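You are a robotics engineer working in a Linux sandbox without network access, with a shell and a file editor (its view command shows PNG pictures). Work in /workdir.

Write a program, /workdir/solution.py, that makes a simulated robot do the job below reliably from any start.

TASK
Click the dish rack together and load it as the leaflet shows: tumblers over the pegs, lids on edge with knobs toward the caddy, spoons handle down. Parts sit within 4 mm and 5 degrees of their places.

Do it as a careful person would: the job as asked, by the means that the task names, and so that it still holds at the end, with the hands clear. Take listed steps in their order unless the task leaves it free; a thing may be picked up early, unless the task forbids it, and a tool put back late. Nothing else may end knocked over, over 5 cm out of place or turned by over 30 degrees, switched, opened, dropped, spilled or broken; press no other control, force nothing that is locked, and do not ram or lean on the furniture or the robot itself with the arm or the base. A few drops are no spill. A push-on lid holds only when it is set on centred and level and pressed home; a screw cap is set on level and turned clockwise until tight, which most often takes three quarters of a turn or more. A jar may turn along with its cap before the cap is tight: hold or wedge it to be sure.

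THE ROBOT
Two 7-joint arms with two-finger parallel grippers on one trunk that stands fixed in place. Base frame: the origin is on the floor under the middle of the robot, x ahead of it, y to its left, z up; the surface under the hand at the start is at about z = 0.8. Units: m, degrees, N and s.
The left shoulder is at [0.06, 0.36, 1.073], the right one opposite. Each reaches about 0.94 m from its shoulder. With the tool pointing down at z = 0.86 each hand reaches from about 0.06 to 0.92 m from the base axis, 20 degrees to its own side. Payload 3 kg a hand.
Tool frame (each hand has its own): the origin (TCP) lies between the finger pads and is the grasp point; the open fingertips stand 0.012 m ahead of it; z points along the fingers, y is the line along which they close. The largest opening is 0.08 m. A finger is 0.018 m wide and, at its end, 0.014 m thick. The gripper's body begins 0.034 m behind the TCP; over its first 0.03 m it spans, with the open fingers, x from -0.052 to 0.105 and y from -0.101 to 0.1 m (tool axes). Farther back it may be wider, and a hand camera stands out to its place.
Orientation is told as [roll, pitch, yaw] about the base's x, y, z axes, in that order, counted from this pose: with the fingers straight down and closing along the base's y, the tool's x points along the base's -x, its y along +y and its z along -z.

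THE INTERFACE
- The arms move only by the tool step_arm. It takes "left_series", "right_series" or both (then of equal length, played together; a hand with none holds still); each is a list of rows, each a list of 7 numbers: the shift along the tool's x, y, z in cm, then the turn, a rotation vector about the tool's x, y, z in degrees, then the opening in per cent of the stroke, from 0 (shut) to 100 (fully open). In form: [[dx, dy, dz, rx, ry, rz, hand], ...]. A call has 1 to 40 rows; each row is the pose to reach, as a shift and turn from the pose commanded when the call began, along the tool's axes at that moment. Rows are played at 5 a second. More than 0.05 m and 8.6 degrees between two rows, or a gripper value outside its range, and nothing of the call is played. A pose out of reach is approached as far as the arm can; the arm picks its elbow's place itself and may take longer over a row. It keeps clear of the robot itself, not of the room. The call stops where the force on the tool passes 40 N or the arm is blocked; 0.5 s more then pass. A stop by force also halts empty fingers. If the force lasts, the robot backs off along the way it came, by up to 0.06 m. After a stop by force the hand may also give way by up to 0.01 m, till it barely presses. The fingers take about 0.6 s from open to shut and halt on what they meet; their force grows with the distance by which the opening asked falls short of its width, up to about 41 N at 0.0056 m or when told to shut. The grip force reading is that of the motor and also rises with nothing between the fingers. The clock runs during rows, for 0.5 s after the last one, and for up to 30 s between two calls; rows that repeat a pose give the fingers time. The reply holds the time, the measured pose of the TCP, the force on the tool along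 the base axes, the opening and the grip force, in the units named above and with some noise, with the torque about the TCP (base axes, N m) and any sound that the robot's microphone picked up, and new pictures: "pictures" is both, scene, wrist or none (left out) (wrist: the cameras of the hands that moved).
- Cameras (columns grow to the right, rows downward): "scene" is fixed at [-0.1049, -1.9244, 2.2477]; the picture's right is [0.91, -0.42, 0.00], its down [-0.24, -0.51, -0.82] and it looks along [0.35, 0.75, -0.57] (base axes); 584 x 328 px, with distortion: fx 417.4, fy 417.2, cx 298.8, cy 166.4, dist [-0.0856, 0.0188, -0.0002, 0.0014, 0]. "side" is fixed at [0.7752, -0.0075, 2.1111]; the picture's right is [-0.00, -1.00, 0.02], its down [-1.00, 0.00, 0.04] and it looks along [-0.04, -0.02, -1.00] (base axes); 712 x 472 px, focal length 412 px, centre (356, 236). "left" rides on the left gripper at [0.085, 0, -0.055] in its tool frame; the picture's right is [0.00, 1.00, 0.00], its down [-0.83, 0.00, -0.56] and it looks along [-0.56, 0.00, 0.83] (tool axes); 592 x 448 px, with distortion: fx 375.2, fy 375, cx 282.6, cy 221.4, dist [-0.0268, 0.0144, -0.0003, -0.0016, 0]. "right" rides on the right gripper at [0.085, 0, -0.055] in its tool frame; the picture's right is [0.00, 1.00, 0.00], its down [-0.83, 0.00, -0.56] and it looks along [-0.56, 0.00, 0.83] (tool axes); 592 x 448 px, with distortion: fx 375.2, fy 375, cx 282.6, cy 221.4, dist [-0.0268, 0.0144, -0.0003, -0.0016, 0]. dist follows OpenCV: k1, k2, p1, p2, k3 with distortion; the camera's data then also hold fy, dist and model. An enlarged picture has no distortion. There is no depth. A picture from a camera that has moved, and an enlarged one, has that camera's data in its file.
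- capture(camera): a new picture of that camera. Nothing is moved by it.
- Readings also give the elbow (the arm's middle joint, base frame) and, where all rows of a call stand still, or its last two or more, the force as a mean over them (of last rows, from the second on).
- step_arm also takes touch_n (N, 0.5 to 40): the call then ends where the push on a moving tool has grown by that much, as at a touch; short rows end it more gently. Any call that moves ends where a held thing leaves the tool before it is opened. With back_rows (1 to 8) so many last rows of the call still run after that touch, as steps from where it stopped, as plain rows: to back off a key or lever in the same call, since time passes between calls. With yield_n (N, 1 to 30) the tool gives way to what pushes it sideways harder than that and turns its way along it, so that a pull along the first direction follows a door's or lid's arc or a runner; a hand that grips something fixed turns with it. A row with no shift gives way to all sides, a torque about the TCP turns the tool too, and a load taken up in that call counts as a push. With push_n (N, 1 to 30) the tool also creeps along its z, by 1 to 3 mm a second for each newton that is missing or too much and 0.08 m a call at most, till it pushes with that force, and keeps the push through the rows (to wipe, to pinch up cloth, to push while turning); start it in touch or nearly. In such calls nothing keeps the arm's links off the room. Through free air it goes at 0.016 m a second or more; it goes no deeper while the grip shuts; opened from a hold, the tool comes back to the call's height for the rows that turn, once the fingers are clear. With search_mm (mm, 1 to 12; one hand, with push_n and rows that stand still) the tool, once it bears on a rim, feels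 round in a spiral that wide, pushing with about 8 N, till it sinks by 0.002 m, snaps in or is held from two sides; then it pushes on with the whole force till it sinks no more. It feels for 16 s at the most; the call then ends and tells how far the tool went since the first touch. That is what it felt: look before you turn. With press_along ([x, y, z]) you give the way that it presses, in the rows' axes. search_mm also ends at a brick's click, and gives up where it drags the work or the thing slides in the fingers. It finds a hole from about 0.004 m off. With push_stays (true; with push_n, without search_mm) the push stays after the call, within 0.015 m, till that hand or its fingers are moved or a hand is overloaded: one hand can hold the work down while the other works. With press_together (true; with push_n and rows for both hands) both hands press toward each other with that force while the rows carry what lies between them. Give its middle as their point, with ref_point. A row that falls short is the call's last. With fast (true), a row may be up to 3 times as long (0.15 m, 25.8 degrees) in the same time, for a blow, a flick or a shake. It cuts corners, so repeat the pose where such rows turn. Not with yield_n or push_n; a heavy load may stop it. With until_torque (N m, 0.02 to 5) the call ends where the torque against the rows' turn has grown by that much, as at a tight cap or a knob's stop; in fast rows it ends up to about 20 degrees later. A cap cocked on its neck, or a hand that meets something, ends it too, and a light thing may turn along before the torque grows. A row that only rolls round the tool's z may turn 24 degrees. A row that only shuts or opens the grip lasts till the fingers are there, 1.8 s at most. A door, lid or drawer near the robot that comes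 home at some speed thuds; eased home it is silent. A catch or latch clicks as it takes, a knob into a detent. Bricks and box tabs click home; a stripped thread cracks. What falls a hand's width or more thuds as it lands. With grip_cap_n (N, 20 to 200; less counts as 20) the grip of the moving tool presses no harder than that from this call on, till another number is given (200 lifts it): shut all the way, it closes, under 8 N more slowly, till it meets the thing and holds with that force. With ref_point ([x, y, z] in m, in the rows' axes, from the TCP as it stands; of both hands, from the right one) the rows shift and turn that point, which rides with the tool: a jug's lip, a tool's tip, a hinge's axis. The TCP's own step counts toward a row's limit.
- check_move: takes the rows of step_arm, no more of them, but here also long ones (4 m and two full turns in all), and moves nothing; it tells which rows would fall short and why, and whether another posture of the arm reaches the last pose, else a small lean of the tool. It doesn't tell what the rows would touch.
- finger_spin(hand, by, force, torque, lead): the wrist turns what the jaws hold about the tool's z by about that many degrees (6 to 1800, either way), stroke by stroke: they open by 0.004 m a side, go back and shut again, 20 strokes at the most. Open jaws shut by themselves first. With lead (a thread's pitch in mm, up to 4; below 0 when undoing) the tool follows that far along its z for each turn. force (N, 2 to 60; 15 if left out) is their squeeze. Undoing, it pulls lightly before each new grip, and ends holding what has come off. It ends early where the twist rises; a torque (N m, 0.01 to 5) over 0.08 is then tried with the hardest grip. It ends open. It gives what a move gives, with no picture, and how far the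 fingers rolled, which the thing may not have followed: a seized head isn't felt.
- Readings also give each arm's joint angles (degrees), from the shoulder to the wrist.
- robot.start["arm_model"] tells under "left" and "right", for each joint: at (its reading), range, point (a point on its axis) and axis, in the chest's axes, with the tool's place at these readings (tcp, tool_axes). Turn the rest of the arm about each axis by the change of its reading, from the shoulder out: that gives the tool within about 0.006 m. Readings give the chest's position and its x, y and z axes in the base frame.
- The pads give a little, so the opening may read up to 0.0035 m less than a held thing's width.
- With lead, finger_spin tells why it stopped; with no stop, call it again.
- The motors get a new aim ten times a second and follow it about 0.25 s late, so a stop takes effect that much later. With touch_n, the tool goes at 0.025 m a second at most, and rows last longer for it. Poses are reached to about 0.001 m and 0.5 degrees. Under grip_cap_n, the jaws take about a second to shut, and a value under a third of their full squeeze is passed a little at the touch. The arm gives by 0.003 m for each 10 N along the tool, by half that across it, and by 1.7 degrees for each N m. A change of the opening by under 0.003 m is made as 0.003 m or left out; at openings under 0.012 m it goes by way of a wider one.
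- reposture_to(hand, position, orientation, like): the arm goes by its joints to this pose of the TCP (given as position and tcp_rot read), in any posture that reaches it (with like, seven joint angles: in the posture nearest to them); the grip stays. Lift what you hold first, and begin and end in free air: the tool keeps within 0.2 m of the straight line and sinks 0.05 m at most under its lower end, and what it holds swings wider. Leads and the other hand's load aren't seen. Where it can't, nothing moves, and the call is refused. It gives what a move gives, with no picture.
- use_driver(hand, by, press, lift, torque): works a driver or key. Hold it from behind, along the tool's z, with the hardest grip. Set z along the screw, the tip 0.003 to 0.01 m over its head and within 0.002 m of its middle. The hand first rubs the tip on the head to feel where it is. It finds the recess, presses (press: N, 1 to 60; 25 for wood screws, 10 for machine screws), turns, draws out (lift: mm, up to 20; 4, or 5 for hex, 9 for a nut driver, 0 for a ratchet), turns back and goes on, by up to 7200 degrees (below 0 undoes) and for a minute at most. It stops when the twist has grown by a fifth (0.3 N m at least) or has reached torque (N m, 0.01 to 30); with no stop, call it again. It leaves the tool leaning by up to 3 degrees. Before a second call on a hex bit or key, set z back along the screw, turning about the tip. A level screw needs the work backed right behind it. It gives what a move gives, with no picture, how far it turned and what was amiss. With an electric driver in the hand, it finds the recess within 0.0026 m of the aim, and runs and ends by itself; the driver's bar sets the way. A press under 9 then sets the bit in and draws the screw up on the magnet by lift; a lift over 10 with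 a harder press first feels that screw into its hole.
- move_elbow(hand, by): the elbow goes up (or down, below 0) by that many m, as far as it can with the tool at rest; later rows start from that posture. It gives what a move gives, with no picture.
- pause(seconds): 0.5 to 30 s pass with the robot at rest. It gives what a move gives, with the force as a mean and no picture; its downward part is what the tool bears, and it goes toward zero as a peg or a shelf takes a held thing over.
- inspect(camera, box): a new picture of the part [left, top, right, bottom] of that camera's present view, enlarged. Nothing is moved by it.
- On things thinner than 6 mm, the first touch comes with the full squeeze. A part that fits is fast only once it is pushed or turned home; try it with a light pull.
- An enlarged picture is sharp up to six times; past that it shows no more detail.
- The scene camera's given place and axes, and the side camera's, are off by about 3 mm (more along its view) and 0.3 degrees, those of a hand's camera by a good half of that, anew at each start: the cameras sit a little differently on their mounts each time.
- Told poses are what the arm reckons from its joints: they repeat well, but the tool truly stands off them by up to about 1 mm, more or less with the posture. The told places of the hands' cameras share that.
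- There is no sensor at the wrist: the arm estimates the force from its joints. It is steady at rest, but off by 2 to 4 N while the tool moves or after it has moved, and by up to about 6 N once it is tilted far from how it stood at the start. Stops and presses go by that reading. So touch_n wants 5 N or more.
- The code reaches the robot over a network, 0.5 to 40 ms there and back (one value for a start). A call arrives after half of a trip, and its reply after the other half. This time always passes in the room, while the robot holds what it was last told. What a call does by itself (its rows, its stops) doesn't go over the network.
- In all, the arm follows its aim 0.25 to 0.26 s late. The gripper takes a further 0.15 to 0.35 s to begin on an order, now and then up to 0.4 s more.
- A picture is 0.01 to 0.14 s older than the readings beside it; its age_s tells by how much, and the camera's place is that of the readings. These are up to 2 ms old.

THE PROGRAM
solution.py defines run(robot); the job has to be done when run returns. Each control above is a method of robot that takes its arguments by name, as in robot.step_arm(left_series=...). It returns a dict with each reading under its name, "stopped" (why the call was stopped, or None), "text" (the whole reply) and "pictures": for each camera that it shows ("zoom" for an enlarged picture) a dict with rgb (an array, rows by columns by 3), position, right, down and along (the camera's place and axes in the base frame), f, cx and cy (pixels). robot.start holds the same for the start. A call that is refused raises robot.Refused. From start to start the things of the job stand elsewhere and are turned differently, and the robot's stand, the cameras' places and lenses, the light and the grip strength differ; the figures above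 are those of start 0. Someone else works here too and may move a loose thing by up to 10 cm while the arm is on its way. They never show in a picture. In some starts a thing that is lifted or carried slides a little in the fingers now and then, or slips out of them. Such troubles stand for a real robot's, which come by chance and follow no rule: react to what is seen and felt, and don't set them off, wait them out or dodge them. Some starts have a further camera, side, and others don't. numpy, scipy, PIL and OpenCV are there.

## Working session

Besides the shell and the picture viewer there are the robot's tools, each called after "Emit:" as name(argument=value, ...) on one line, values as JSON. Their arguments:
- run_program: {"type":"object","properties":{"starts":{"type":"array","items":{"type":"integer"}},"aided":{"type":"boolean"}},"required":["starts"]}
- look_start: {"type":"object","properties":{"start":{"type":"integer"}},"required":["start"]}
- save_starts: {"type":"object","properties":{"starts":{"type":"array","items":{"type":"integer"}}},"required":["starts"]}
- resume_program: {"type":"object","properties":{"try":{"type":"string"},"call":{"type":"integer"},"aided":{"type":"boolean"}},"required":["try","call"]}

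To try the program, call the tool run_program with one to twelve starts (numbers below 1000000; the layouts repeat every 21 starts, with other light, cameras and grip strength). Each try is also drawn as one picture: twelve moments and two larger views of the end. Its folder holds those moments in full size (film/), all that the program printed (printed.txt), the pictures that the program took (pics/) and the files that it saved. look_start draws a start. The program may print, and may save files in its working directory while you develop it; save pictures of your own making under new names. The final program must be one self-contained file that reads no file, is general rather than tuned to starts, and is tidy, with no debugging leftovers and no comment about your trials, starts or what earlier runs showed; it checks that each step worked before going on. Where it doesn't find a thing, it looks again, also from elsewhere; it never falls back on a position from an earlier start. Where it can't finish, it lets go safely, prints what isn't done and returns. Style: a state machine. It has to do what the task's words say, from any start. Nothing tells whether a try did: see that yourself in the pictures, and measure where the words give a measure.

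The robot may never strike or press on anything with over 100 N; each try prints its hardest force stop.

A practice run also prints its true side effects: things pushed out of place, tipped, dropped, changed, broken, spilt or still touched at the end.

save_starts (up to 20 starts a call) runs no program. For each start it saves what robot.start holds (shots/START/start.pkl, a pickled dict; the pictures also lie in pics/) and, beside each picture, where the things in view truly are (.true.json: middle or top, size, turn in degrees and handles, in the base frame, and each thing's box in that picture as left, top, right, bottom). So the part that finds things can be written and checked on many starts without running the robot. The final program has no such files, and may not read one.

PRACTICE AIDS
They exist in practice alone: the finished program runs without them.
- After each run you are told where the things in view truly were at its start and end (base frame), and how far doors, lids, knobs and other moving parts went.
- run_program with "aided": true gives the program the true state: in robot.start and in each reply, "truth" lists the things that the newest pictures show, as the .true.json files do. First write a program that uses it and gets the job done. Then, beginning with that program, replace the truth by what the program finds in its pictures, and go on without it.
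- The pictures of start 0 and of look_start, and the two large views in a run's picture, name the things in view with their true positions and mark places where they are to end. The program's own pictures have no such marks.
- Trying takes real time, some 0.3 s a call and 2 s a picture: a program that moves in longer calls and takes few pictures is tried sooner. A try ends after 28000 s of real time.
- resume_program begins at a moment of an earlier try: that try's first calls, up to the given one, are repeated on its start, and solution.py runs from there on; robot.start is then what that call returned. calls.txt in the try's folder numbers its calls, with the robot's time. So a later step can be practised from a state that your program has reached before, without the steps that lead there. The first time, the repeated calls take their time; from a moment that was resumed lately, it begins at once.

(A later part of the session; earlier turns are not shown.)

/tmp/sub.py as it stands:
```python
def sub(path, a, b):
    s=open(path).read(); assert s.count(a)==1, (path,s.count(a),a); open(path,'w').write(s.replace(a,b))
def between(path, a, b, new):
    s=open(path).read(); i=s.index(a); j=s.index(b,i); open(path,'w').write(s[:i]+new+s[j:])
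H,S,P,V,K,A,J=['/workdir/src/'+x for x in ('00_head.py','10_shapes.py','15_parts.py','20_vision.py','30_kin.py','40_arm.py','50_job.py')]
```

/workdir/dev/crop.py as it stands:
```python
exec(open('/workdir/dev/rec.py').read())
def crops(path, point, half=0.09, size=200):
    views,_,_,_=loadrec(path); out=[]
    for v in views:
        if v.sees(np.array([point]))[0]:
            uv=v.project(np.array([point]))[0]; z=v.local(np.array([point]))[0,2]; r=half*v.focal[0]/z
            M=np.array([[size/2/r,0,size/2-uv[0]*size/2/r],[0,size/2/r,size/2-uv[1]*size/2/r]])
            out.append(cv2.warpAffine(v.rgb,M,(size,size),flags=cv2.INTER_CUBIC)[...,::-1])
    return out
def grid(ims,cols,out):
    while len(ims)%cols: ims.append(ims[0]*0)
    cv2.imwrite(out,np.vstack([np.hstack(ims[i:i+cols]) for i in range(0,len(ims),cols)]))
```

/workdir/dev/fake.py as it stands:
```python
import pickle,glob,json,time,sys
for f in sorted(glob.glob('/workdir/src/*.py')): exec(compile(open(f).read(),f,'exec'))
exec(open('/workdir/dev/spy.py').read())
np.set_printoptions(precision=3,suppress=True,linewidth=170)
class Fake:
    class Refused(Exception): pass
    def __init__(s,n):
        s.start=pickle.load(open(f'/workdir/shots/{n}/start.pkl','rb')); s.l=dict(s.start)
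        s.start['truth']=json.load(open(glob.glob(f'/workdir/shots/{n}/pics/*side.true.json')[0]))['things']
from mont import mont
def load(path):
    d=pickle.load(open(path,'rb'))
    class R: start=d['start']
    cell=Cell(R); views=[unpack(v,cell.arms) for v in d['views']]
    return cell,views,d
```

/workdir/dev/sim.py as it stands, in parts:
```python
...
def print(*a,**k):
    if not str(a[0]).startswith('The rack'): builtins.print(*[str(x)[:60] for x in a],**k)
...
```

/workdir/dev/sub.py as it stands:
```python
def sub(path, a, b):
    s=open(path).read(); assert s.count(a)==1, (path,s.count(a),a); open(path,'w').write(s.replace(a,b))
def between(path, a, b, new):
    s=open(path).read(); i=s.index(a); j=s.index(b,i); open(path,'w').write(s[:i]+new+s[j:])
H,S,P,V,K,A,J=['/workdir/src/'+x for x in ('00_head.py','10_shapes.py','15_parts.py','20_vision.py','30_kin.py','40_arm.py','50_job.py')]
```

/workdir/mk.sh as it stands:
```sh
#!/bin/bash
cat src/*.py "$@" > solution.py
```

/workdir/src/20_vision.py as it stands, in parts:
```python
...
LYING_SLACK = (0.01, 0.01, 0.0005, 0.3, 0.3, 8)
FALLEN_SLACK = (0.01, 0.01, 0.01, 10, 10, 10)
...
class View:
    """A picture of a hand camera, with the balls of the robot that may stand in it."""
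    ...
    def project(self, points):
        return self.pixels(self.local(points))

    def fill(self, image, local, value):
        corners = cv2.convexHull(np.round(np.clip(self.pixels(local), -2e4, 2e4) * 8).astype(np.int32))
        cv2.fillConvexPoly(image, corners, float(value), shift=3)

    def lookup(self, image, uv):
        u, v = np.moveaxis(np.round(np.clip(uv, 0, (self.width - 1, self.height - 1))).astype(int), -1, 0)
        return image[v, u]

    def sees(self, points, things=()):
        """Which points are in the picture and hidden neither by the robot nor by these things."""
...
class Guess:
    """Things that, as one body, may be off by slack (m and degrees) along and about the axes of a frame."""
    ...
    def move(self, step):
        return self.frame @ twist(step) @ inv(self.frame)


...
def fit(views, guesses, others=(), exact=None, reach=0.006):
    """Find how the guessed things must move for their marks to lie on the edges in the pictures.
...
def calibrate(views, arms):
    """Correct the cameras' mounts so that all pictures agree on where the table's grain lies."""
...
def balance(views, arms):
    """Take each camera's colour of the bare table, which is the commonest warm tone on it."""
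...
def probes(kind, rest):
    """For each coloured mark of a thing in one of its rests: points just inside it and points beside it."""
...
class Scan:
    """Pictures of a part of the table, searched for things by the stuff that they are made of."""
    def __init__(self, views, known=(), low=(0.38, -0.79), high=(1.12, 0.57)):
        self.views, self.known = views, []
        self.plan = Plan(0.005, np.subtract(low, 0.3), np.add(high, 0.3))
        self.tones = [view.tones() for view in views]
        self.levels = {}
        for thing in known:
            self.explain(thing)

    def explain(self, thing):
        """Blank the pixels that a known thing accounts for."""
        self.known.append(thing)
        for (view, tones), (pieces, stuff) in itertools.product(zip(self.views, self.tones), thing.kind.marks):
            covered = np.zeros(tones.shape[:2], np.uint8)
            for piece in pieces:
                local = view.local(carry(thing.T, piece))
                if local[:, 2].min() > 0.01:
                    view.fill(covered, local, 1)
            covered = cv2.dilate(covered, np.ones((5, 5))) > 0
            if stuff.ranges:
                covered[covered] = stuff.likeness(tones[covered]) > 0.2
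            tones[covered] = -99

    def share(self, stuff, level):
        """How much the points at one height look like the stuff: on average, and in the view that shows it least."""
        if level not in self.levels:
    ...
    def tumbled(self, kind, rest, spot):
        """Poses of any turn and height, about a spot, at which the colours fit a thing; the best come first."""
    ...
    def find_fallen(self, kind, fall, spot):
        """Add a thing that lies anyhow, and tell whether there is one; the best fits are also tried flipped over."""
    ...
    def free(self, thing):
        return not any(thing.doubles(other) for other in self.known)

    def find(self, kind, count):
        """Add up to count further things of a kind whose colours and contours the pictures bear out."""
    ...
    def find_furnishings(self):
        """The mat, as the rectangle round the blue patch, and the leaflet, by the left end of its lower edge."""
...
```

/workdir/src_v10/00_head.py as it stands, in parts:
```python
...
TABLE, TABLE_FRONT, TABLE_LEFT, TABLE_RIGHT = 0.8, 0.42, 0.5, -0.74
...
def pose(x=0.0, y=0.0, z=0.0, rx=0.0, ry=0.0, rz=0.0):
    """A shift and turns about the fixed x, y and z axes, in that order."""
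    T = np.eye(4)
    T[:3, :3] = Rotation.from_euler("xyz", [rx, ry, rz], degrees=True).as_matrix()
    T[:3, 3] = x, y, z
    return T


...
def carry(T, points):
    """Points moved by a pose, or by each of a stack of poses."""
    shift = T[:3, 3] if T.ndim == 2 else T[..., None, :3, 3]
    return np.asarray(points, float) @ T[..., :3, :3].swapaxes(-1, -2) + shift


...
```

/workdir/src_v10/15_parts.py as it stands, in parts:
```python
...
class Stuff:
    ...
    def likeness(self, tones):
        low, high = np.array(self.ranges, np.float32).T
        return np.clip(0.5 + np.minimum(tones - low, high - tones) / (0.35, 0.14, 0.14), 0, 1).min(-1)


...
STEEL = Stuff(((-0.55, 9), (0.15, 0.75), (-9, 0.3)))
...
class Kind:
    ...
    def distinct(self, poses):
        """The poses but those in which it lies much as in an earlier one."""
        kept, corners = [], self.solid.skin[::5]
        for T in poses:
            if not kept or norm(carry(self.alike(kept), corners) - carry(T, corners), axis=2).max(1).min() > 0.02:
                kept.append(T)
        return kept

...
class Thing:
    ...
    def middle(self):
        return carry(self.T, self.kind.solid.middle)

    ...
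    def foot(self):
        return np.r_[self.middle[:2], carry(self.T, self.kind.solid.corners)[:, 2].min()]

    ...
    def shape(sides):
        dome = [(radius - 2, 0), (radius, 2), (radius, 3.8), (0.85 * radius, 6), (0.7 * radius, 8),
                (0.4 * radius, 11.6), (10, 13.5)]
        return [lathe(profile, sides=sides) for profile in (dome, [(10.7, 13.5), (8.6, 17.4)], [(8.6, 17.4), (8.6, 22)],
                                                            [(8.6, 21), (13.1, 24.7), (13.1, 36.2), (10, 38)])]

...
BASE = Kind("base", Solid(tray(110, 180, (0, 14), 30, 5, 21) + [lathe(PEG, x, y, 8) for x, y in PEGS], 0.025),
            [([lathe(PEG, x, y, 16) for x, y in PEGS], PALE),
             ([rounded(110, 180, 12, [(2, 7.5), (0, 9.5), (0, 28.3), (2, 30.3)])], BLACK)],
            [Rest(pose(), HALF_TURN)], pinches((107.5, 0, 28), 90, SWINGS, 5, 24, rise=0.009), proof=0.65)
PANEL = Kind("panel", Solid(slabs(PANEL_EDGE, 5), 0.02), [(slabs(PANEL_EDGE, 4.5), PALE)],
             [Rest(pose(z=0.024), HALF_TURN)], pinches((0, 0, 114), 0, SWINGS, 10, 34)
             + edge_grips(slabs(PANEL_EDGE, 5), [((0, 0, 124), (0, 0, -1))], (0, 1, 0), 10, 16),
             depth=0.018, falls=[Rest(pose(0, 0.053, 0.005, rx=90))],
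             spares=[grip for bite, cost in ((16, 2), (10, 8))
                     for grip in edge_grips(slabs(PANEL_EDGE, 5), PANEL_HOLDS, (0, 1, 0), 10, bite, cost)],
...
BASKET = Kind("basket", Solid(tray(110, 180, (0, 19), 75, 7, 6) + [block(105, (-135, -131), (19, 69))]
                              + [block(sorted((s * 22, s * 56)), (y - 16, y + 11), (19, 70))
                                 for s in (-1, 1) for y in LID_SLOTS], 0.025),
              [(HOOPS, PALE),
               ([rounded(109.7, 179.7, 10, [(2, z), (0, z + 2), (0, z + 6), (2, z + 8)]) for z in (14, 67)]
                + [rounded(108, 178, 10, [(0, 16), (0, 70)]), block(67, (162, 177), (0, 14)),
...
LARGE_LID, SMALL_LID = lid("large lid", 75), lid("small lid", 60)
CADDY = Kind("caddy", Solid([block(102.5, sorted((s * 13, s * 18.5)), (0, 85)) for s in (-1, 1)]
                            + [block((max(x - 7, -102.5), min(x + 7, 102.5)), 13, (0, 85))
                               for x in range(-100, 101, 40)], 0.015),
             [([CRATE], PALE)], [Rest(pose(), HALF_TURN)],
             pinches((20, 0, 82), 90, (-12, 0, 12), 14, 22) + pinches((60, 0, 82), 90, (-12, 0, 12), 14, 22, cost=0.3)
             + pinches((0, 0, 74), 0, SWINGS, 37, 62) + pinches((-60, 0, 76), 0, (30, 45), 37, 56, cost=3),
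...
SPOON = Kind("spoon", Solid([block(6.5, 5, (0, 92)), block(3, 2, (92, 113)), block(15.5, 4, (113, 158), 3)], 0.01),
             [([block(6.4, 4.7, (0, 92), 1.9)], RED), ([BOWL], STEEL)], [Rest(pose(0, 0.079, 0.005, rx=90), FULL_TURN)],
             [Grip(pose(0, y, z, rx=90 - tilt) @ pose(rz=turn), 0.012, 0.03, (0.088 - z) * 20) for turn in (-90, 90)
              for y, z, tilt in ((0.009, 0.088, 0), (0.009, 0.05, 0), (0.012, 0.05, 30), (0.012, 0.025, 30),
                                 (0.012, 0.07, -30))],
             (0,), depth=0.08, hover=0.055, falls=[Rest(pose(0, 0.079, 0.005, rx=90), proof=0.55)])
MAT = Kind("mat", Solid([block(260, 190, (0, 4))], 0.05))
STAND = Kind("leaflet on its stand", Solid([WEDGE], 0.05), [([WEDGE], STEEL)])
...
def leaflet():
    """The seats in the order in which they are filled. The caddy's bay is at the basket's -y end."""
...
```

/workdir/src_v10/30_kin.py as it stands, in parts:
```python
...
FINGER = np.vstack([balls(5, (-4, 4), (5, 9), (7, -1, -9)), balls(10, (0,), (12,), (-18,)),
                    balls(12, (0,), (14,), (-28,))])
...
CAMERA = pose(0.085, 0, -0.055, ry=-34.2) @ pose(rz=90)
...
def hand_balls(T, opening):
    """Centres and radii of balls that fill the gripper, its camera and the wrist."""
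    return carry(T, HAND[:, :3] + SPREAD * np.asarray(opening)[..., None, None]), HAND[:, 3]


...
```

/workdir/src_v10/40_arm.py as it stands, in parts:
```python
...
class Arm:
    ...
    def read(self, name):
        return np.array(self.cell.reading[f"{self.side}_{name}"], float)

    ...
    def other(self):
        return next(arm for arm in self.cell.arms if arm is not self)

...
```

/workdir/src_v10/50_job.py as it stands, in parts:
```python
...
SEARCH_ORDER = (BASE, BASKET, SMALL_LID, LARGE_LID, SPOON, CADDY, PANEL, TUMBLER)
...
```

View /workdir/v/c.png

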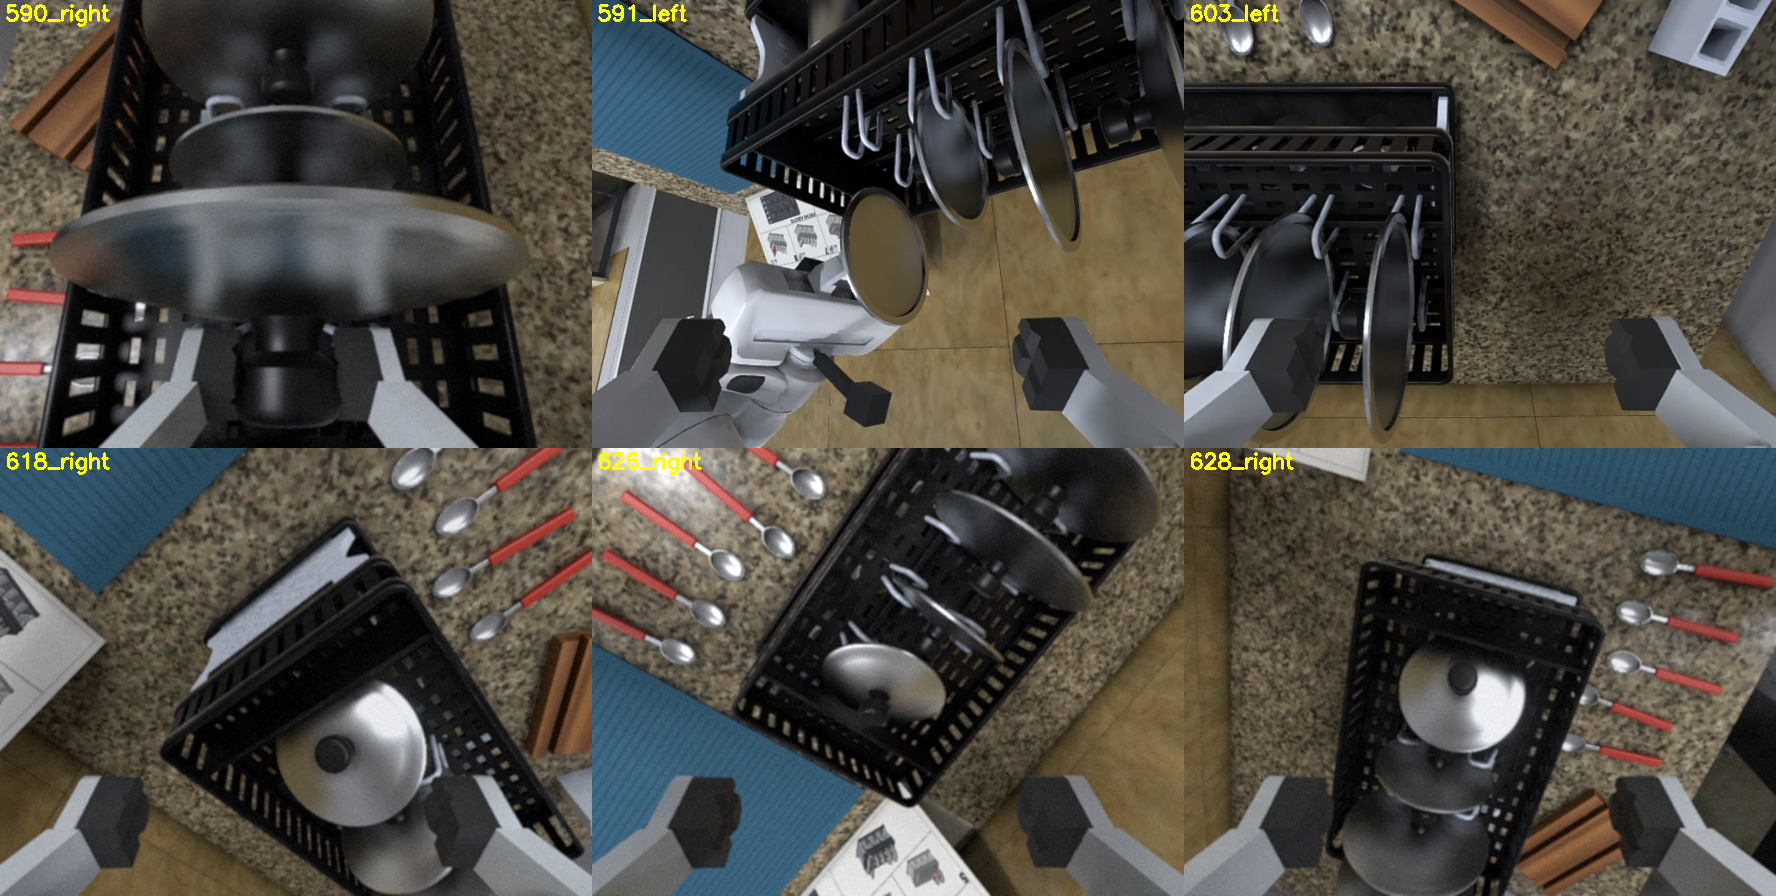

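```bash
cd /workdir && cat dev/tcrop.py | head -60; cat runs/041_start300/pics/618_right.json; cat dev/drop.py; cat dev/e27.py; cat dev/wrap.py
```

```text
# tcrop.py RUN:k:x,y[:half] ... crops round a point in the 4 nearest views
exec(open('/workdir/dev/crop.py').read())
def pc(views,p,half=0.09,size=200,n=4,things=(),label=''):
    out=[]
    for v in sorted(views,key=lambda v:norm(v.project(np.array([p]))[0]-v.centre)+1e3*(not v.sees(np.array([p]))[0]))[:n]:
        uv=v.project(np.array([p]))[0]; rr=half*v.focal[0]/v.local(np.array([p]))[0,2]; s=size/2/rr
        im=cv2.warpAffine(v.rgb,np.array([[s,0,size/2-uv[0]*s],[0,s,size/2-uv[1]*s]]),(size,size),flags=cv2.INTER_CUBIC)[...,::-1].copy()
        for t in things:
            for pieces,_ in t.kind.marks[:1]:
                for u in v.project(carry(t.T,outline(v,pieces,t.T,[])[0])): cv2.circle(im,tuple(int(x) for x in np.clip((u-uv)*s+size/2,-9,9999)),1,(0,0,255),-1)
        cv2.putText(im,label,(4,14),0,0.45,(0,255,255),1); out.append(im)
    return out
if __name__=='__main__' and sys.argv[0].endswith('tcrop.py'):
    ims=[]
    for a in sys.argv[1:]:
        r,k,xy=a.split(':'); views=loadrec(sorted(glob.glob(f'runs/{r}/rec/*survey*'))[int(k)])[0]
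        ims+=pc(views,np.array([*map(float,xy.split(',')),0.83]),label=a[9:])
    grid(ims,8,'v/c.png')
{"position": [0.6599, -0.3824, 1.2235], "right": [-0.7657, 0.6432, 0.0019], "down": [0.5449, 0.6471, 0.5333], "along": [0.3417, 0.4094, -0.846], "f": 375.2, "cx": 282.6, "cy": 221.4, "fy": 375.0, "dist": [-0.0268, 0.0144, -0.0003, -0.0016, 0], "model": "radial", "age_s": 0.025}
# ---- practice only: let go of things in mid carry
DROPS = lambda rng: []      # seat names
STOP_AFTER = STOP_SEAT = None           # end the run after so many surveys
_carry, _survey, _choose = DevJob.carry, DevJob.survey, DevJob.choose
def carry_(s):
    if not hasattr(s, 'rng'):
        s.rng = np.random.default_rng(int(abs(s.start0['left_position'][0] * 1e4 + s.start0['right_position'][1] * 1e7)) + SEED)
        s.drops = list(DROPS(s.rng))
    if s.seat.name in s.drops and not s.in_doubt:
        s.drops.remove(s.seat.name)
        arm = s.move.arm; route = arm.route(s.move.leave.q_loaded, [])
        legs = np.array([norm(b - a) ** 0.5 for a, b in zip([arm.q] + route, route)])
        at = s.rng.uniform(0.05, 0.85) * legs.sum(); k = int(np.searchsorted(np.cumsum(legs), at)); share = 1 - (np.cumsum(legs)[k] - at) / legs[k]
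        for q in route[:k]:
            T = arm.chain.forward(q)[0][0]; s.cell.call('reposture_to', hand=arm.side, position=T[:3, 3].tolist(), orientation=roll_pitch_yaw(T), like=q.tolist())
        n = max(int(np.abs(route[k] - arm.q).max() / 8), 6); u = (1 - np.cos(np.pi * np.arange(1, n + 1) / n)) / 2
        Ts = arm.chain.forward(arm.q + u[:, None] * (route[k] - arm.q))[0]; T0 = arm.chain.forward(arm.q)[0][0]; rows = []
        for T, x in zip(Ts, u):
            d = untwist(inv(T0) @ T); rows.append([*(100 * d[:3]), *np.degrees(d[3:]), 0 if x < share else min(100, 1250 * (s.move.grip.width + 0.008))])
        rows = np.array(rows + rows[-1:] * 3).tolist()
        s.note('DROP', s.seat.name, f'leg {k + 1}/{len(route)} share {share:.2f}', R1(Ts[np.searchsorted(u, share)][:3, 3]))
        s.cell.call('step_arm', **{arm.side + '_series': rows}, fast=True, pictures='none')
        arm.nudge((0, 0, 0.05)); arm.load = None
        raise Trouble('dropped on purpose')
    return _carry(s)
carry_.__name__ = 'carry'; DevJob.carry = carry_
def choose_(s):
    if STOP_AFTER and s.surveys >= STOP_AFTER or s.seat and s.seat.name == STOP_SEAT: s.save(); return None
    return _choose(s)
choose_.__name__ = 'choose'; DevJob.choose = choose_
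def survey_(s):
    nxt = _survey(s)
    return s.choose if STOP_AFTER and s.surveys >= STOP_AFTER else nxt
survey_.__name__ = 'survey'; DevJob.survey = survey_
SEED = 0
SKIP = lambda job: ()
DevJob.seat = property(lambda s: next((x for x in s.seats if not x.thing and not (s.surveys and x.name in SKIP(s))), None))
DROPS = lambda rng: [f'tumbler {k}' for k in rng.choice(6, 3, replace=False) + 1]
STOP_AFTER = 8; STOP_SEAT = 'basket'; SEED = 3


# ================= development wrapper (not part of the final program)
import os as _os, pickle as _pickle, time as _time, zlib as _zlib, traceback as _tb
RESUME = THINGS = EXP = None
_os.makedirs('rec', exist_ok=True)
_log = open('log.txt', 'w')
def LOG(*a): _log.write(' '.join(str(x) for x in a) + '\n'); _log.flush()
def R1(v, k=1000): return '[' + ' '.join('%.1f' % (x * k) for x in v) + ']'
KINDS = {k.name: k for k in list(globals().values()) if isinstance(k, Kind)}
KINDS['mat with the leaflet behind it'] = MAT
class Spy:
    def __init__(s, robot): s._r = robot; s.start = robot.start; s.Refused = robot.Refused; s.n = 0; s.truth = []; s.t = 0
    def __getattr__(s, name):
        def f(**kw):
            try: l = getattr(s._r, name)(**kw)
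            except s.Refused as e:
                LOG('  REFUSED', name, str(e)[:300]); raise
            s.n += 1; s.t = l.get('time_s', s.t)
            if 'truth' in l and l.get('pictures'): s.truth = l['truth']
            h = kw.get('hand') or ('left' if 'left_series' in kw else 'right' if 'right_series' in kw else None)
            if h:
                extra = [x[:200] for x in l['text'].split('\n') if not x.startswith(('left_', 'right_', 'chest', 'time_s', 'pictures', 'left joints', 'right joints', 'stops so far', 'truth'))]
                LOG(f"  #{s.n} t={l['time_s']} {h[0]} {name[:4]} p={l[h+'_position']} r={l[h+'_tcp_rot']} F={l[h+'_force']} w={l[h+'_grip_width']}", *extra)
                if any('heard' in x and 'snap' not in x for x in extra): print(f'  #{s.n}', *[x[:40] for x in extra])
            return l
        return f
_look = Arm.look
def look(self):
    v = _look(self); v.n = self.cell.robot.n; v.truth = self.cell.robot.truth; v.tool = self.T; return v
Arm.look = look
def pack(v):
    d = dict(v.__dict__); d['arm'] = v.arm.side; d['tone'] = v.arm.table_tone; d['mount'] = v.arm.mount
    d['robot_depth'] = _zlib.compress(v.robot_depth.astype(np.float16).tobytes()); d['rgb'] = cv2.imencode('.png', v.rgb)[1]; return d
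_fit, _seen, TAG = fit, set(), ['']
def fit(views, guesses, others=(), exact=None, **kw):
    out = _fit(views, guesses, others, exact, **kw)
    if TAG[0] != 'survey':
        if views[0].n not in _seen:
            _seen.add(views[0].n)
            _pickle.dump(dict(views=[pack(v) for v in views], guesses=[([(t.kind.name, t.T) for t in g.things], g.slack, g.frame) for g in guesses],
                              others=[(t.kind.name, t.T) for t in others if all(t not in g.things for g in guesses)], exact=exact is not None),
                         open(f'rec/{views[0].n:04d}_{TAG[0]}_{guesses[0].things[0].kind.name.split()[-1]}.pkl', 'wb'))
        txt = []
        for g, m in zip(guesses, out):
            d = untwist(inv(g.frame) @ m.move @ g.frame); txt.append(f'{g.things[0].kind.name} {R1(d[:3])} {R1(d[3:], 57.3)} s={m.support:.2f} n={int(100*m.weakest)}')
        LOG(f'    fit@{views[0].n}', TAG[0], ' | '.join(txt))
    return out
_Scan = Scan
class Scan(_Scan):
    def __init__(s, views, *a, **k):
        _pickle.dump(dict(views=[pack(v) for v in views], guesses=[], others=[(t.kind.name, t.T) for t in a[0]], exact=False), open(f'rec/{views[0].n:04d}_survey.pkl', 'wb'))
        _Scan.__init__(s, views, *a, **k)
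class DevJob(Job):
    def note(s, *a): print(*a); LOG(*a)
    def save(s):
        c = s.cell
        _pickle.dump(dict(things=[(t.kind.name, t.T) for t in c.things], seats=[c.things.index(x.thing) if x.thing else None for x in s.seats],
                          arms=[(a.mount, a.table_tone, a.opening) for a in c.arms], start={k: v for k, v in s.start0.items() if k != 'pictures'}),
                     open(f'rec/state{c.robot.n:04d}.pkl', 'wb'))
for _name in [n for n, f in vars(Job).items() if callable(f) and n in 'survey choose approach grasp carry hand_over set_down align insert release check recover put_aside inspect finish'.split()]:
    def _wrap(name):
        def state(s):
            TAG[0] = name; LOG('STATE', name, s.seat.name if s.seat else '')
            if name == 'choose': s.save()
            t = _time.time()
            seat = s.seat
            try: nxt = getattr(Job, name)(s)
            except Trouble as e: LOG('TROUBLE', e); print(f'#{s.cell.robot.n}', s.seat.name if s.seat else '', end=' '); raise
            if name == 'survey': s.note('survey', s.surveys, 'missing', [k.name for k in SEARCH_ORDER if sum(t.kind is k for t in s.cell.things) < sum(x.kind is k for x in s.seats)]); LOG(*[f'{t.kind.name}{R1(t.middle)}{heading(t.T):.0f}' for t in s.cell.things])
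            if name == 'choose' and s.move and nxt == s.approach:
                m = s.move; s.head = f"#{s.cell.robot.n} {s.seat.name}{' HAND' if m.onward else ' PARK' if s.parks else ''} {m.arm.side[0]}{[g is m.grip for g in [*m.thing.kind.grips, *m.thing.kind.spares]].index(True)}/{m.cost:.0f}{' scoop%.0f' % apart(m.take.grip.T, m.grip.T)[1] if m.take.heave.any() else ''}"; (s.note if m.thing.fallen else LOG)(s.head, R1(m.thing.middle), R1(m.end[:3, 3]))
            if name == 'check':
                th = s.move.thing
                if seat.carrier and not s.parks:
                    d = carry(inv(seat.carrier.thing.T), th.middle) - carry(seat.offset, th.kind.solid.middle)
                    (LOG if seat.thing else s.note)(s.head, R1(d), '%.1f' % seat.miss(th)[1], '' if seat.thing else 'REJECTED')
                else: LOG(s.head, R1(th.middle[:2]), '%.0f' % heading(th.T))
            if name == 'insert' and nxt == s.align: s.note(f'#{s.cell.robot.n} jam', seat.name)
            return nxt
        state.__name__ = name
        return state
    setattr(DevJob, _name, _wrap(_name))
def run(robot):
    spy = Spy(robot); t0 = _time.time(); cv2.setNumThreads(1)
    try:
        import ctypes
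            for name in ('openblas_set_num_threads', 'openblas_set_num_threads64_', 'scipy_openblas_set_num_threads', 'scipy_openblas_set_num_threads64_'):
                if hasattr(ctypes.CDLL(lib), name): getattr(ctypes.CDLL(lib), name)(1); LOG('one thread', lib, _os.environ.get('OMP_NUM_THREADS'))
    except Exception as e: LOG('threads', e)
    if RESUME:
        d = _pickle.load(open(RESUME, 'rb')); spy.start = d['start']; spy.n = int(RESUME[-8:-4])
    job = DevJob(spy); job.start0 = spy.start
    if RESUME:
        c = job.cell; c.reading = robot.start; c.things = [Thing(KINDS[k], T) for k, T in d['things']]
        for x, k in zip(job.seats, d['seats']): x.thing = None if k is None else c.things[k]
        if not job.find(STAND): c.things.append(Thing(STAND, job.find(MAT)[0].T @ pose(0.29, 0.34)))
        for a, v in zip(c.arms, d['arms']): a.mount, a.table_tone, a.opening = v
        job.surveys = 1; first = job.survey
        def once(): del job.survey; return job.choose
        job.survey = once
    if THINGS:
        rack = [(x, x.thing) for x in job.seats if x.thing]; hold = job.find(HOLDER)
        c.things = [Thing(KINDS[k], T) for k, T in _pickle.load(open(THINGS, 'rb'))]
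        for x, old in rack: x.thing = min(job.find(old.kind), key=lambda t: norm(t.middle - old.middle))
    (EXP or DevJob.run)(job)
    print('calls', spy.n, 'sim', spy.t, 'real %.0f' % (_time.time() - t0))
```

```bash
cd /workdir && cat dev/crop.py | head -50; cat dev/e25.py dev/e28.py; ls runs | tr '\n' ' '; df -h . | tail -1
```

```text
exec(open('/workdir/dev/rec.py').read())
def crops(path, point, half=0.09, size=200):
    views,_,_,_=loadrec(path); out=[]
    for v in views:
        if v.sees(np.array([point]))[0]:
            uv=v.project(np.array([point]))[0]; z=v.local(np.array([point]))[0,2]; r=half*v.focal[0]/z
            M=np.array([[size/2/r,0,size/2-uv[0]*size/2/r],[0,size/2/r,size/2-uv[1]*size/2/r]])
            out.append(cv2.warpAffine(v.rgb,M,(size,size),flags=cv2.INTER_CUBIC)[...,::-1])
    return out
def grid(ims,cols,out):
    while len(ims)%cols: ims.append(ims[0]*0)
    cv2.imwrite(out,np.vstack([np.hstack(ims[i:i+cols]) for i in range(0,len(ims),cols)]))
DROPS = lambda rng: [('end panel 1', 'end panel 2')[rng.integers(2)]]
STOP_AFTER = 5; STOP_SEAT = 'tumbler 1'
DROPS = lambda rng: [f'lid {rng.integers(1, 5)}', 'caddy', f'spoon {rng.integers(1, 3)}']
SKIP = lambda job: [f'tumbler {k}' for k in range(1, 7)]
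STOP_AFTER = 8; STOP_SEAT = 'spoon 3'; SEED = 5
003_start0 004_start3 005_start3 006_start3 007_start3 008_start3 009_start3 010_start3 010_start6 011_start3 012_start3 013_start3 014_start3 015_start3 016_start3 017_start3 018_start3 019_start3 020_start3 021_start3 022_start0 022_start1 022_start10 022_start2 022_start4 022_start5 022_start7 022_start8 023_start114 023_start116 023_start117 023_start118 023_start119 023_start120 023_start121 023_start122 023_start123 023_start124 023_start125 024_start3 025_start0 026_start1 026_start10 026_start14 026_start2 026_start4 026_start6 027_start10 028_start11 028_start12 028_start13 028_start15 028_start16 028_start17 028_start18 028_start3 028_start5 028_start7 028_start8 028_start9 029_start5 030_start5 031_start0 031_start1 031_start19 031_start20 031_start23 031_start25 031_start26 031_start31 031_start35 031_start6 031_start7 031_start8 032_start0 032_start1 032_start10 032_start11 032_start12 032_start2 032_start3 032_start4 032_start5 032_start6 032_start8 032_start9 033_start4 034_start3 035_start0 035_start1 035_start10 035_start12 035_start2 035_start3 035_start5 035_start8 036_start0 036_start1 036_start10 036_start2 036_start3 036_start5 037_start0 037_start1 038_start0 038_start1 038_start10 038_start11 038_start2 038_start3 038_start4 038_start5 038_start6 038_start7 038_start8 038_start9 039_start12 039_start13 039_start14 039_start15 039_start16 039_start17 039_start19 039_start20 040_start210 040_start213 040_start215 040_start217 040_start219 040_start221 040_start222 040_start223 040_start225 040_start226 040_start227 040_start228 041_start294 041_start295 041_start296 041_start297 041_start298 041_start299 041_start300 041_start301 041_start302 041_start303 041_start304 041_start305 /dev/vda        252G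   16G   66G  19% /
```

```bash
cd /workdir && cat dev/rec.py; cat > dev/frompics.py <<'EOF'
# views from the pictures of a run without records
exec(open('/workdir/dev/tcrop.py').read().split("if __name__")[0])
import json, types
def picviews(run, arms, names):
    out=[]
    for n in names:
        p=json.load(open(f'runs/{run}/pics/{n}.json')); p['rgb']=cv2.imread(f'runs/{run}/pics/{n}.png')[...,::-1]
        cam=np.eye(4); cam[:3,:3]=np.column_stack([p[k] for k in ('right','down','along')]); cam[:3,3]=p['position']
        c,r=hand_balls(cam@inv(CAMERA),0.08); k=2*len(FINGER)
        out.append(View(p,arms[n.split('_')[1]],(c[:k],r[:k])))
    return out
class FakeArm:
    def __init__(s,side): s.side=side; s.mount=np.eye(4); s.table_tone=np.zeros(3,np.float32)
def runpics(run): return sorted((os.path.basename(p)[:-4] for p in glob.glob(f'runs/{run}/pics/*.png') if 'scene' not in p and 'side' not in p),key=lambda n:int(n.split('_')[0]))
def calibrated(run):
    arms={s:FakeArm(s) for s in ('left','right')}
    first=[n for n in runpics(run) if int(n.split('_')[0])>0][:12]
    v=picviews(run,arms,first); balance(v,list(arms.values())); calibrate(v,list(arms.values())); return arms
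EOF
python - <<'EOF'
import os
exec(open('/workdir/dev/frompics.py').read())
n=runpics('041_start300'); print(n[:20]); print([x for x in n if int(x.split('_')[0])>592][:70])
EOF
```

```text
exec(open('/workdir/dev/fake.py').read())
import zlib,os
KINDS={k.name:k for k in list(globals().values()) if isinstance(k,Kind)}
KINDS['mat with the leaflet behind it'] = MAT
class A: pass
def loadrec(path):
    d=pickle.load(open(path,'rb')); arms={}; views=[]
    for p in d['views']:
        v=View.__new__(View); v.__dict__.update(p)
        a=arms.setdefault(p['arm'],A()); a.side=p['arm']; a.mount=p['mount']; a.table_tone=p['tone']; v.arm=a
        v.rgb=cv2.imdecode(p['rgb'],1); v.robot_depth=np.frombuffer(zlib.decompress(p['robot_depth']),np.float16).reshape(v.height,v.width).astype(np.float32); views.append(v)
    guesses=[Guess([Thing(KINDS[k],T) for k,T in th],sl,fr) for th,sl,fr in d['guesses']]
    return views,guesses,[Thing(KINDS[k],T) for k,T in d['others']],views[0] if d['exact'] else None
def R1(v,k=1000): return '['+' '.join('%.1f'%(x*k) for x in v)+']'
def show(paths,out='v/rec.png',cols=2,scale=0.6,refit=True):
    ims=[]
    for path in paths:
        views,gs,others,exact=loadrec(path); ms=fit(views,gs,others,exact)
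        ths=[Thing(t.kind,(m.move if refit else np.eye(4))@t.T) for g,m in zip(gs,ms) for t in g.things]
        for v in views:
            im=overlay(v,[(t.kind,t.T,others+[o for o in ths if o is not t]) for t in ths])[...,::-1].copy()
            cv2.putText(im,os.path.basename(path)[:-4]+' '+v.arm.side+' '+' '.join('%.2f'%m.support for m in ms),(8,30),0,1,(0,255,255),2); ims.append(cv2.resize(im,None,fx=scale,fy=scale,interpolation=cv2.INTER_AREA))
    while len(ims)%cols: ims.append(ims[0]*0)
    cv2.imwrite(out,np.vstack([np.hstack(ims[i:i+cols]) for i in range(0,len(ims),cols)]))
if __name__=='__main__' and sys.argv[0].endswith('rec.py'):
    run_,cols,scale,*ns=sys.argv[1:]
    show([glob.glob(f'/workdir/runs/{run_}_*/rec/{int(n):04d}_*')[0] for n in ns],cols=int(cols),scale=float(scale))
['000_left', '000_right', '006_left', '008_left', '011_left', '013_left', '015_left', '018_left', '022_right', '025_right', '027_right', '029_right', '032_right', '034_right', '041_right', '043_right', '052_right', '059_right', '063_left', '065_left']
['599_left', '601_left', '603_left', '605_left', '607_left', '609_left', '613_right', '615_right', '618_right', '620_right', '622_right', '624_right', '626_right', '628_right', '635_left', '637_left', '639_left', '641_left', '643_left', '645_left', '649_right', '651_right', '653_right', '655_right', '657_right', '659_right', '661_right', '664_right', '670_left', '672_left', '674_left', '676_left', '679_left', '681_left', '685_right', '687_right', '689_right', '691_right', '693_right', '695_right', '697_right', '699_right', '706_left', '708_left', '710_left', '712_left', '714_left', '716_left', '720_right', '722_right', '724_right', '726_right', '728_right', '730_right', '732_right', '734_right', '741_left', '743_left', '745_left',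 '747_left', '749_left', '751_left', '755_right', '757_right', '759_right', '761_right', '763_right', '765_right', '767_right', '769_right']
```

```bash
cd /workdir && cat > dev/t300.py <<'EOF'
exec(open('/workdir/dev/frompics.py').read())
run='041_start300'; arms=calibrated(run); names=[x for x in runpics(run) if int(x.split('_')[0])>592]
seats=leaflet(); seats[0].thing=Thing(BASE,pose(0.761,-0.11,TABLE))
for s in seats[1:13]: s.thing=Thing(s.kind,s.T)
rack=[s.thing for s in seats if s.thing]
def case(k):
    views=picviews(run,arms,names[14*k:14*k+14])
    m,=fit(views,[Guess([t for t in rack if t.kind in (BASE,PANEL,BASKET)],LYING_SLACK)],rack,reach=0.016)
    return views,[Thing(t.kind,m.move@t.T) for t in rack]
if __name__=='__main__' and sys.argv[0].endswith('t300.py'):
    views,known=case(0)
    scan=Scan(views,known); spot=np.array([0.76,-0.17]); t=time.time()
    P=scan.tumbled(SMALL_LID,SMALL_LID.falls[0],spot); print(time.time()-t)
    for T in SMALL_LID.distinct(P)[:12]: print(R1(Thing(SMALL_LID,T).middle),R1(T[:3,2],1))
    # near truth
    best=None
    looks=replace(SMALL_LID,marks=SMALL_LID.falls[0].marks)
    for tilt in (30,40,50,60):
        T=pose(0.756,-0.206,1.022,rx=tilt)@pose(*-SMALL_LID.solid.middle)
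        for reach in (0.02,0.01,0.006):
            m,=fit(views,[Guess([Thing(looks,T)],FALLEN_SLACK)],known,reach=reach); T=m.move@T
        print(tilt,R1(Thing(SMALL_LID,T).middle),R1(T[:3,2],1),m.support,m.weakest,scan.free(Thing(SMALL_LID,T)))
    grid(pc(views,np.array([0.756,-0.206,1.022]),size=300,n=8,things=[Thing(SMALL_LID,T)]),4,'v/c.png')
EOF
OMP_NUM_THREADS=1 python dev/t300.py
```

```text
9.288274049758911
[972.1 -397.7 826.7] [-0.5 0.5 -0.8]
[966.2 -386.2 845.8] [-0.6 0.7 -0.4]
[990.3 -392.9 824.1] [-0.2 0.6 -0.8]
[979.8 -373.4 855.5] [-0.4 0.9 -0.2]
[952.0 -413.6 835.2] [-0.7 0.3 -0.7]
[986.9 -377.8 835.8] [-0.3 0.7 -0.6]
[938.3 -426.5 839.0] [-0.8 0.2 -0.6]
[942.0 -405.0 842.3] [-0.8 0.3 -0.5]
[970.3 -372.9 870.4] [-0.4 0.9 -0.0]
[1002.4 -365.9 854.1] [-0.1 1.0 -0.2]
[983.8 -367.1 875.1] [-0.3 1.0 0.0]
[1037.4 -367.1 852.5] [0.1 1.0 -0.3]
30 [755.9 -204.7 1021.4] [-0.0 -0.7 0.7] 0.8095671153043811 0.721647247685946 True
40 [755.9 -204.7 1021.4] [-0.0 -0.7 0.7] 0.8126205651409631 0.7293507914000847 True
50 [755.9 -204.7 1021.4] [-0.0 -0.7 0.7] 0.8108966126575233 0.7277168405707888 True
60 [755.9 -204.7 1021.4] [-0.0 -0.7 0.7] 0.8088313774629072 0.7252380560903249 True
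```

View /workdir/v/c.png

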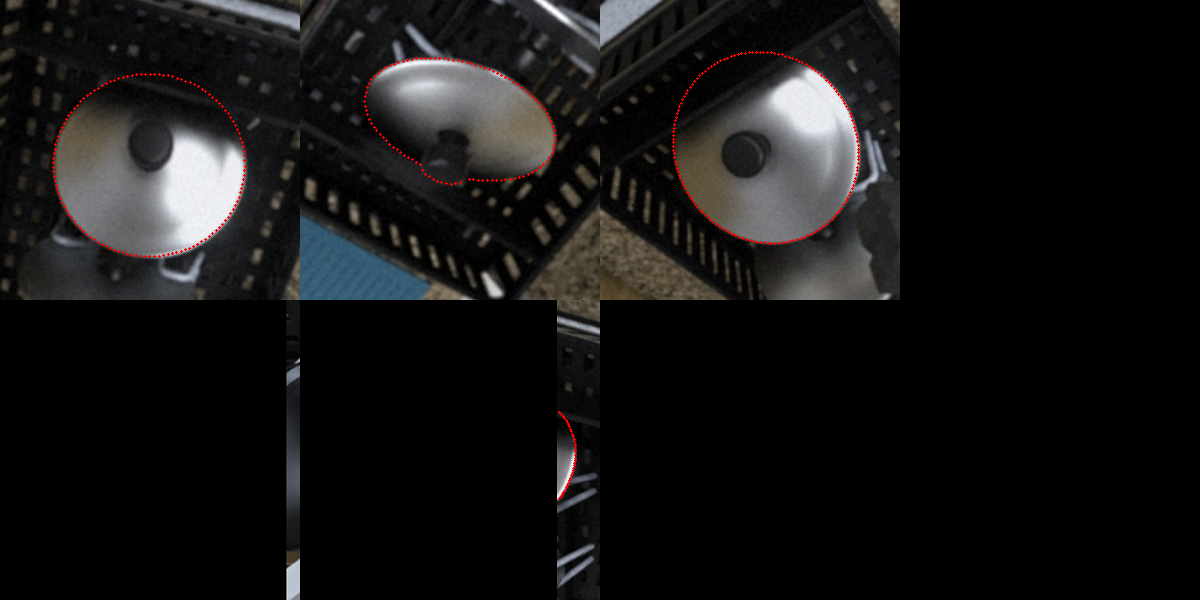

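```bash
cd /workdir && python - <<'EOF'
s=open('dev/t300.py').read()
s=s.replace("    return views,[Thing(t.kind,m.move@t.T) for t in rack]","    return views,[Thing(t.kind,m.move@t.T) for t in rack]+rest")
s=s.replace("def case(k):","""try: rest=[Thing(KINDS[k],T) for k,T in pickle.load(open('/tmp/rest300.pkl','rb'))]
except FileNotFoundError:
    sc=Scan(picviews(run,arms,[n for n in runpics(run) if int(n.split('_')[0])>0][:12])); sc.find_furnishings()
    for kind in SEARCH_ORDER: sc.find(kind,sum(s.kind is kind for s in seats))
    rest=[t for t in sc.known if t.kind in (MAT,STAND,SPOON,CADDY)]; pickle.dump([(t.kind.name,t.T) for t in rest],open('/tmp/rest300.pkl','wb'))
def case(k):""")
s=s.split("    # near truth")[0]+"""    T=pose(0.7559,-0.2047,1.0214,rx=45)@pose(*-SMALL_LID.solid.middle)
    for stuff,inside,outside in probes(SMALL_LID,SMALL_LID.falls[0]):
        for v,tones in zip(views,scan.tones):
            p=carry(T,inside); seen=v.sees(p)
            if seen.any(): print(v.arm.side,seen.sum(),stuff.likeness(v.lookup(tones,v.project(p[seen]))).mean(), v.sees(p,known).sum(), (v.lookup(tones,v.project(p[seen]))[:,0]<-50).mean())
    print(scan.find_fallen(SMALL_LID,SMALL_LID.falls[0],spot))
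"""
open('dev/t300.py','w').write(s)
EOF
OMP_NUM_THREADS=1 python dev/t300.py
```

```text
10.41150712966919
[897.4 467.5 836.8] [0.1 -0.8 -0.6]
[685.8 472.3 847.3] [-0.0 -0.9 -0.4]
[663.1 474.4 845.0] [0.0 -0.9 -0.5]
[642.0 473.5 845.6] [0.0 -0.9 -0.5]
[621.2 475.1 844.0] [0.0 -0.9 -0.5]
[703.3 500.3 821.8] [-0.1 -0.6 -0.8]
[919.8 469.0 836.4] [0.1 -0.8 -0.6]
[702.1 470.3 848.9] [-0.0 -0.9 -0.4]
[607.0 503.8 821.6] [-0.2 -0.5 -0.8]
[494.0 472.7 847.0] [0.0 -0.9 -0.4]
[876.2 461.8 840.2] [0.0 -0.8 -0.6]
[517.4 475.9 844.3] [0.1 -0.9 -0.5]
right 100 0.04507644721439906 92 0.8
right 100 0.13451770782470704 100 0.72
right 100 0.18512329169682093 98 0.78
False
```

```bash
cd /workdir && grep -h -o "[a-z_]*: the [a-z ]* has left the hand" runs/0{22,23,26,28,31,40,41}_*/printed.txt | sort | uniq -c | sort -rn; ls -d runs/0{22,23,26,28,31,40,41}_* | wc -l; grep -h -v "has left the hand\|^survey\|^calls\|The rack is" runs/04*/printed.txt | sed 's/#[0-9]*//' | sort | uniq -c | sort -rn | head -40
```

```text
     15 grasp: the tumbler has left the hand
      5 carry: the tumbler has left the hand
      3 insert: the small lid has left the hand
      3 grasp: the spoon has left the hand
      2 grasp: the panel has left the hand
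      2 carry: the spoon has left the hand
      2 carry: the base has left the hand
      1 set_down: the caddy has left the hand
      1 grasp: the basket has left the hand
      1 grasp: the base has left the hand
      1 carry: the small lid has left the hand
      1 carry: the caddy has left the hand
      1 align: the small lid has left the hand
73
      3  jam tumbler 6
      2 approach: the tumbler is no longer where it was
      2  tumbler 6 approach: the tumbler is no longer where it was
      2  tumbler 6 align: the tumbler has slid too far in the fingers
      1 Not done: tumbler 6, basket, lid 1, lid 2, lid 3, lid 4, caddy, spoon 1, spoon 2, spoon 3, spoon 4, spoon 5
      1 Not done: lid 4, caddy, spoon 1, spoon 2, spoon 3, spoon 4, spoon 5
      1  tumbler 6 HAND r14/12 [864.5 -764.8 873.5] [639.9 124.9 1093.0]
      1  tumbler 3 approach: the tumbler is no longer where it was
      1  tumbler 2 approach: the tumbler is no longer where it was
      1  tumbler 1 r6/3 [826.4 9.2 855.1] [825.5 5.4 811.0]
      1  tumbler 1 r4/3 [0.9 3.8 0.7] 0.3 REJECTED
      1  tumbler 1 approach: the tumbler is no longer where it was
      1  spoon 1 align: the spoon isn't seen where it should be
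      1    heard: thud stopped (left hand): the held thing left
      1    heard: thud
```

```bash
cd /workdir && python - <<'EOF'
exec(open('/workdir/dev/sub.py').read())
sub(V, '''        self.views, self.known = views, []
''', '''        self.views, self.known = views, list(known)
''')
sub(V, '''        for thing in known:
            self.explain(thing)

    def explain(self, thing):
        """Blank the pixels that a known thing accounts for."""
        self.known.append(thing)
        for (view, tones), (pieces, stuff) in itertools.product(zip(self.views, self.tones), thing.kind.marks):
            covered = np.zeros(tones.shape[:2], np.uint8)
            for piece in pieces:
                local = view.local(carry(thing.T, piece))
                if local[:, 2].min() > 0.01:
                    view.fill(covered, local, 1)
            covered = cv2.dilate(covered, np.ones((5, 5))) > 0
''', '''        for thing in known:
            self.blank(thing)

    def explain(self, thing):
        self.known.append(thing)
        self.blank(thing)

    def blank(self, thing):
        """Blank the pixels that a thing accounts for; under the basket it accounts for none."""
        roofs = [carry(other.T, BASKET.solid.corners) for other in self.known
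                 if other.kind is BASKET and other.T[2, 3] > thing.middle[2]]
        for (view, tones), (pieces, stuff) in itertools.product(zip(self.views, self.tones), thing.kind.marks):
            covered = np.zeros(tones.shape[:2], np.uint8)
            for piece, value in [(carry(thing.T, piece), 1) for piece in pieces] + [(roof, 0) for roof in roofs]:
                local = view.local(piece)
                if local[:, 2].min() > 0.01:
                    view.fill(covered, local, value)
            covered = cv2.dilate(covered, np.ones((5, 5))) > 0
''')
EOF
./mk.sh; OMP_NUM_THREADS=1 python dev/t300.py
```

```text
10.193006038665771
[738.9 -177.4 1022.7] [-0.5 0.7 0.4]
[742.6 -177.6 1023.4] [-0.8 0.6 0.2]
[756.2 -181.7 1023.4] [0.9 -0.2 0.3]
[731.9 -179.0 1019.3] [-1.0 0.1 -0.1]
[747.5 -203.5 1009.0] [0.6 -0.7 -0.4]
[732.3 -189.2 1021.6] [-0.9 0.3 0.1]
[747.0 -175.8 994.1] [0.1 -0.7 -0.7]
[729.1 -197.6 1018.8] [-1.0 0.0 -0.1]
[750.9 -191.3 1022.6] [0.9 -0.0 0.4]
[752.4 -185.6 1022.4] [0.7 -0.6 0.4]
[760.2 -190.8 1007.7] [0.6 -0.6 -0.4]
[732.2 -178.3 1008.4] [-0.9 0.2 -0.4]
right 100 0.23749709401811875 92 0.6
right 100 0.31684567758015225 100 0.51
right 100 0.33891579151153567 98 0.57
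True
```

```bash
cd /workdir && python - <<'EOF'
exec(open('/workdir/dev/sub.py').read())
sub(V, '''        """Blank the pixels that a thing accounts for; under the basket it accounts for none."""''', '''        """Blank the pixels that a thing accounts for, but not where the basket stands over it."""''')
sub(V, "other.T[2, 3] > thing.middle[2]]", "other.T[2, 3] > thing.foot[2] + 0.02]")
EOF
./mk.sh; cat >> dev/t300.py <<'EOF'
    print(R1(scan.known[-1].middle),R1(scan.known[-1].T[:3,2],1))
    scan=Scan(views,known); ims=[]
    for v,tones in zip(views,scan.tones):
        if v.sees(carry(T,inside)).any():
            im=v.rgb[...,::-1].copy(); im2=im.copy(); im2[tones[...,0]<-50]=(120,0,0); im2[...,2]=np.maximum(im2[...,2],255*STEEL.likeness(tones)); ims+= [im,im2]
    grid(ims,2,'v/c.png')
EOF
OMP_NUM_THREADS=1 python dev/t300.py | tail -5
```

```text
right 100 0.23749709401811875 92 0.6
right 100 0.31684567758015225 100 0.51
right 100 0.33891579151153567 98 0.57
True
[756.2 -183.1 997.4] [0.0 0.7 -0.7]
```

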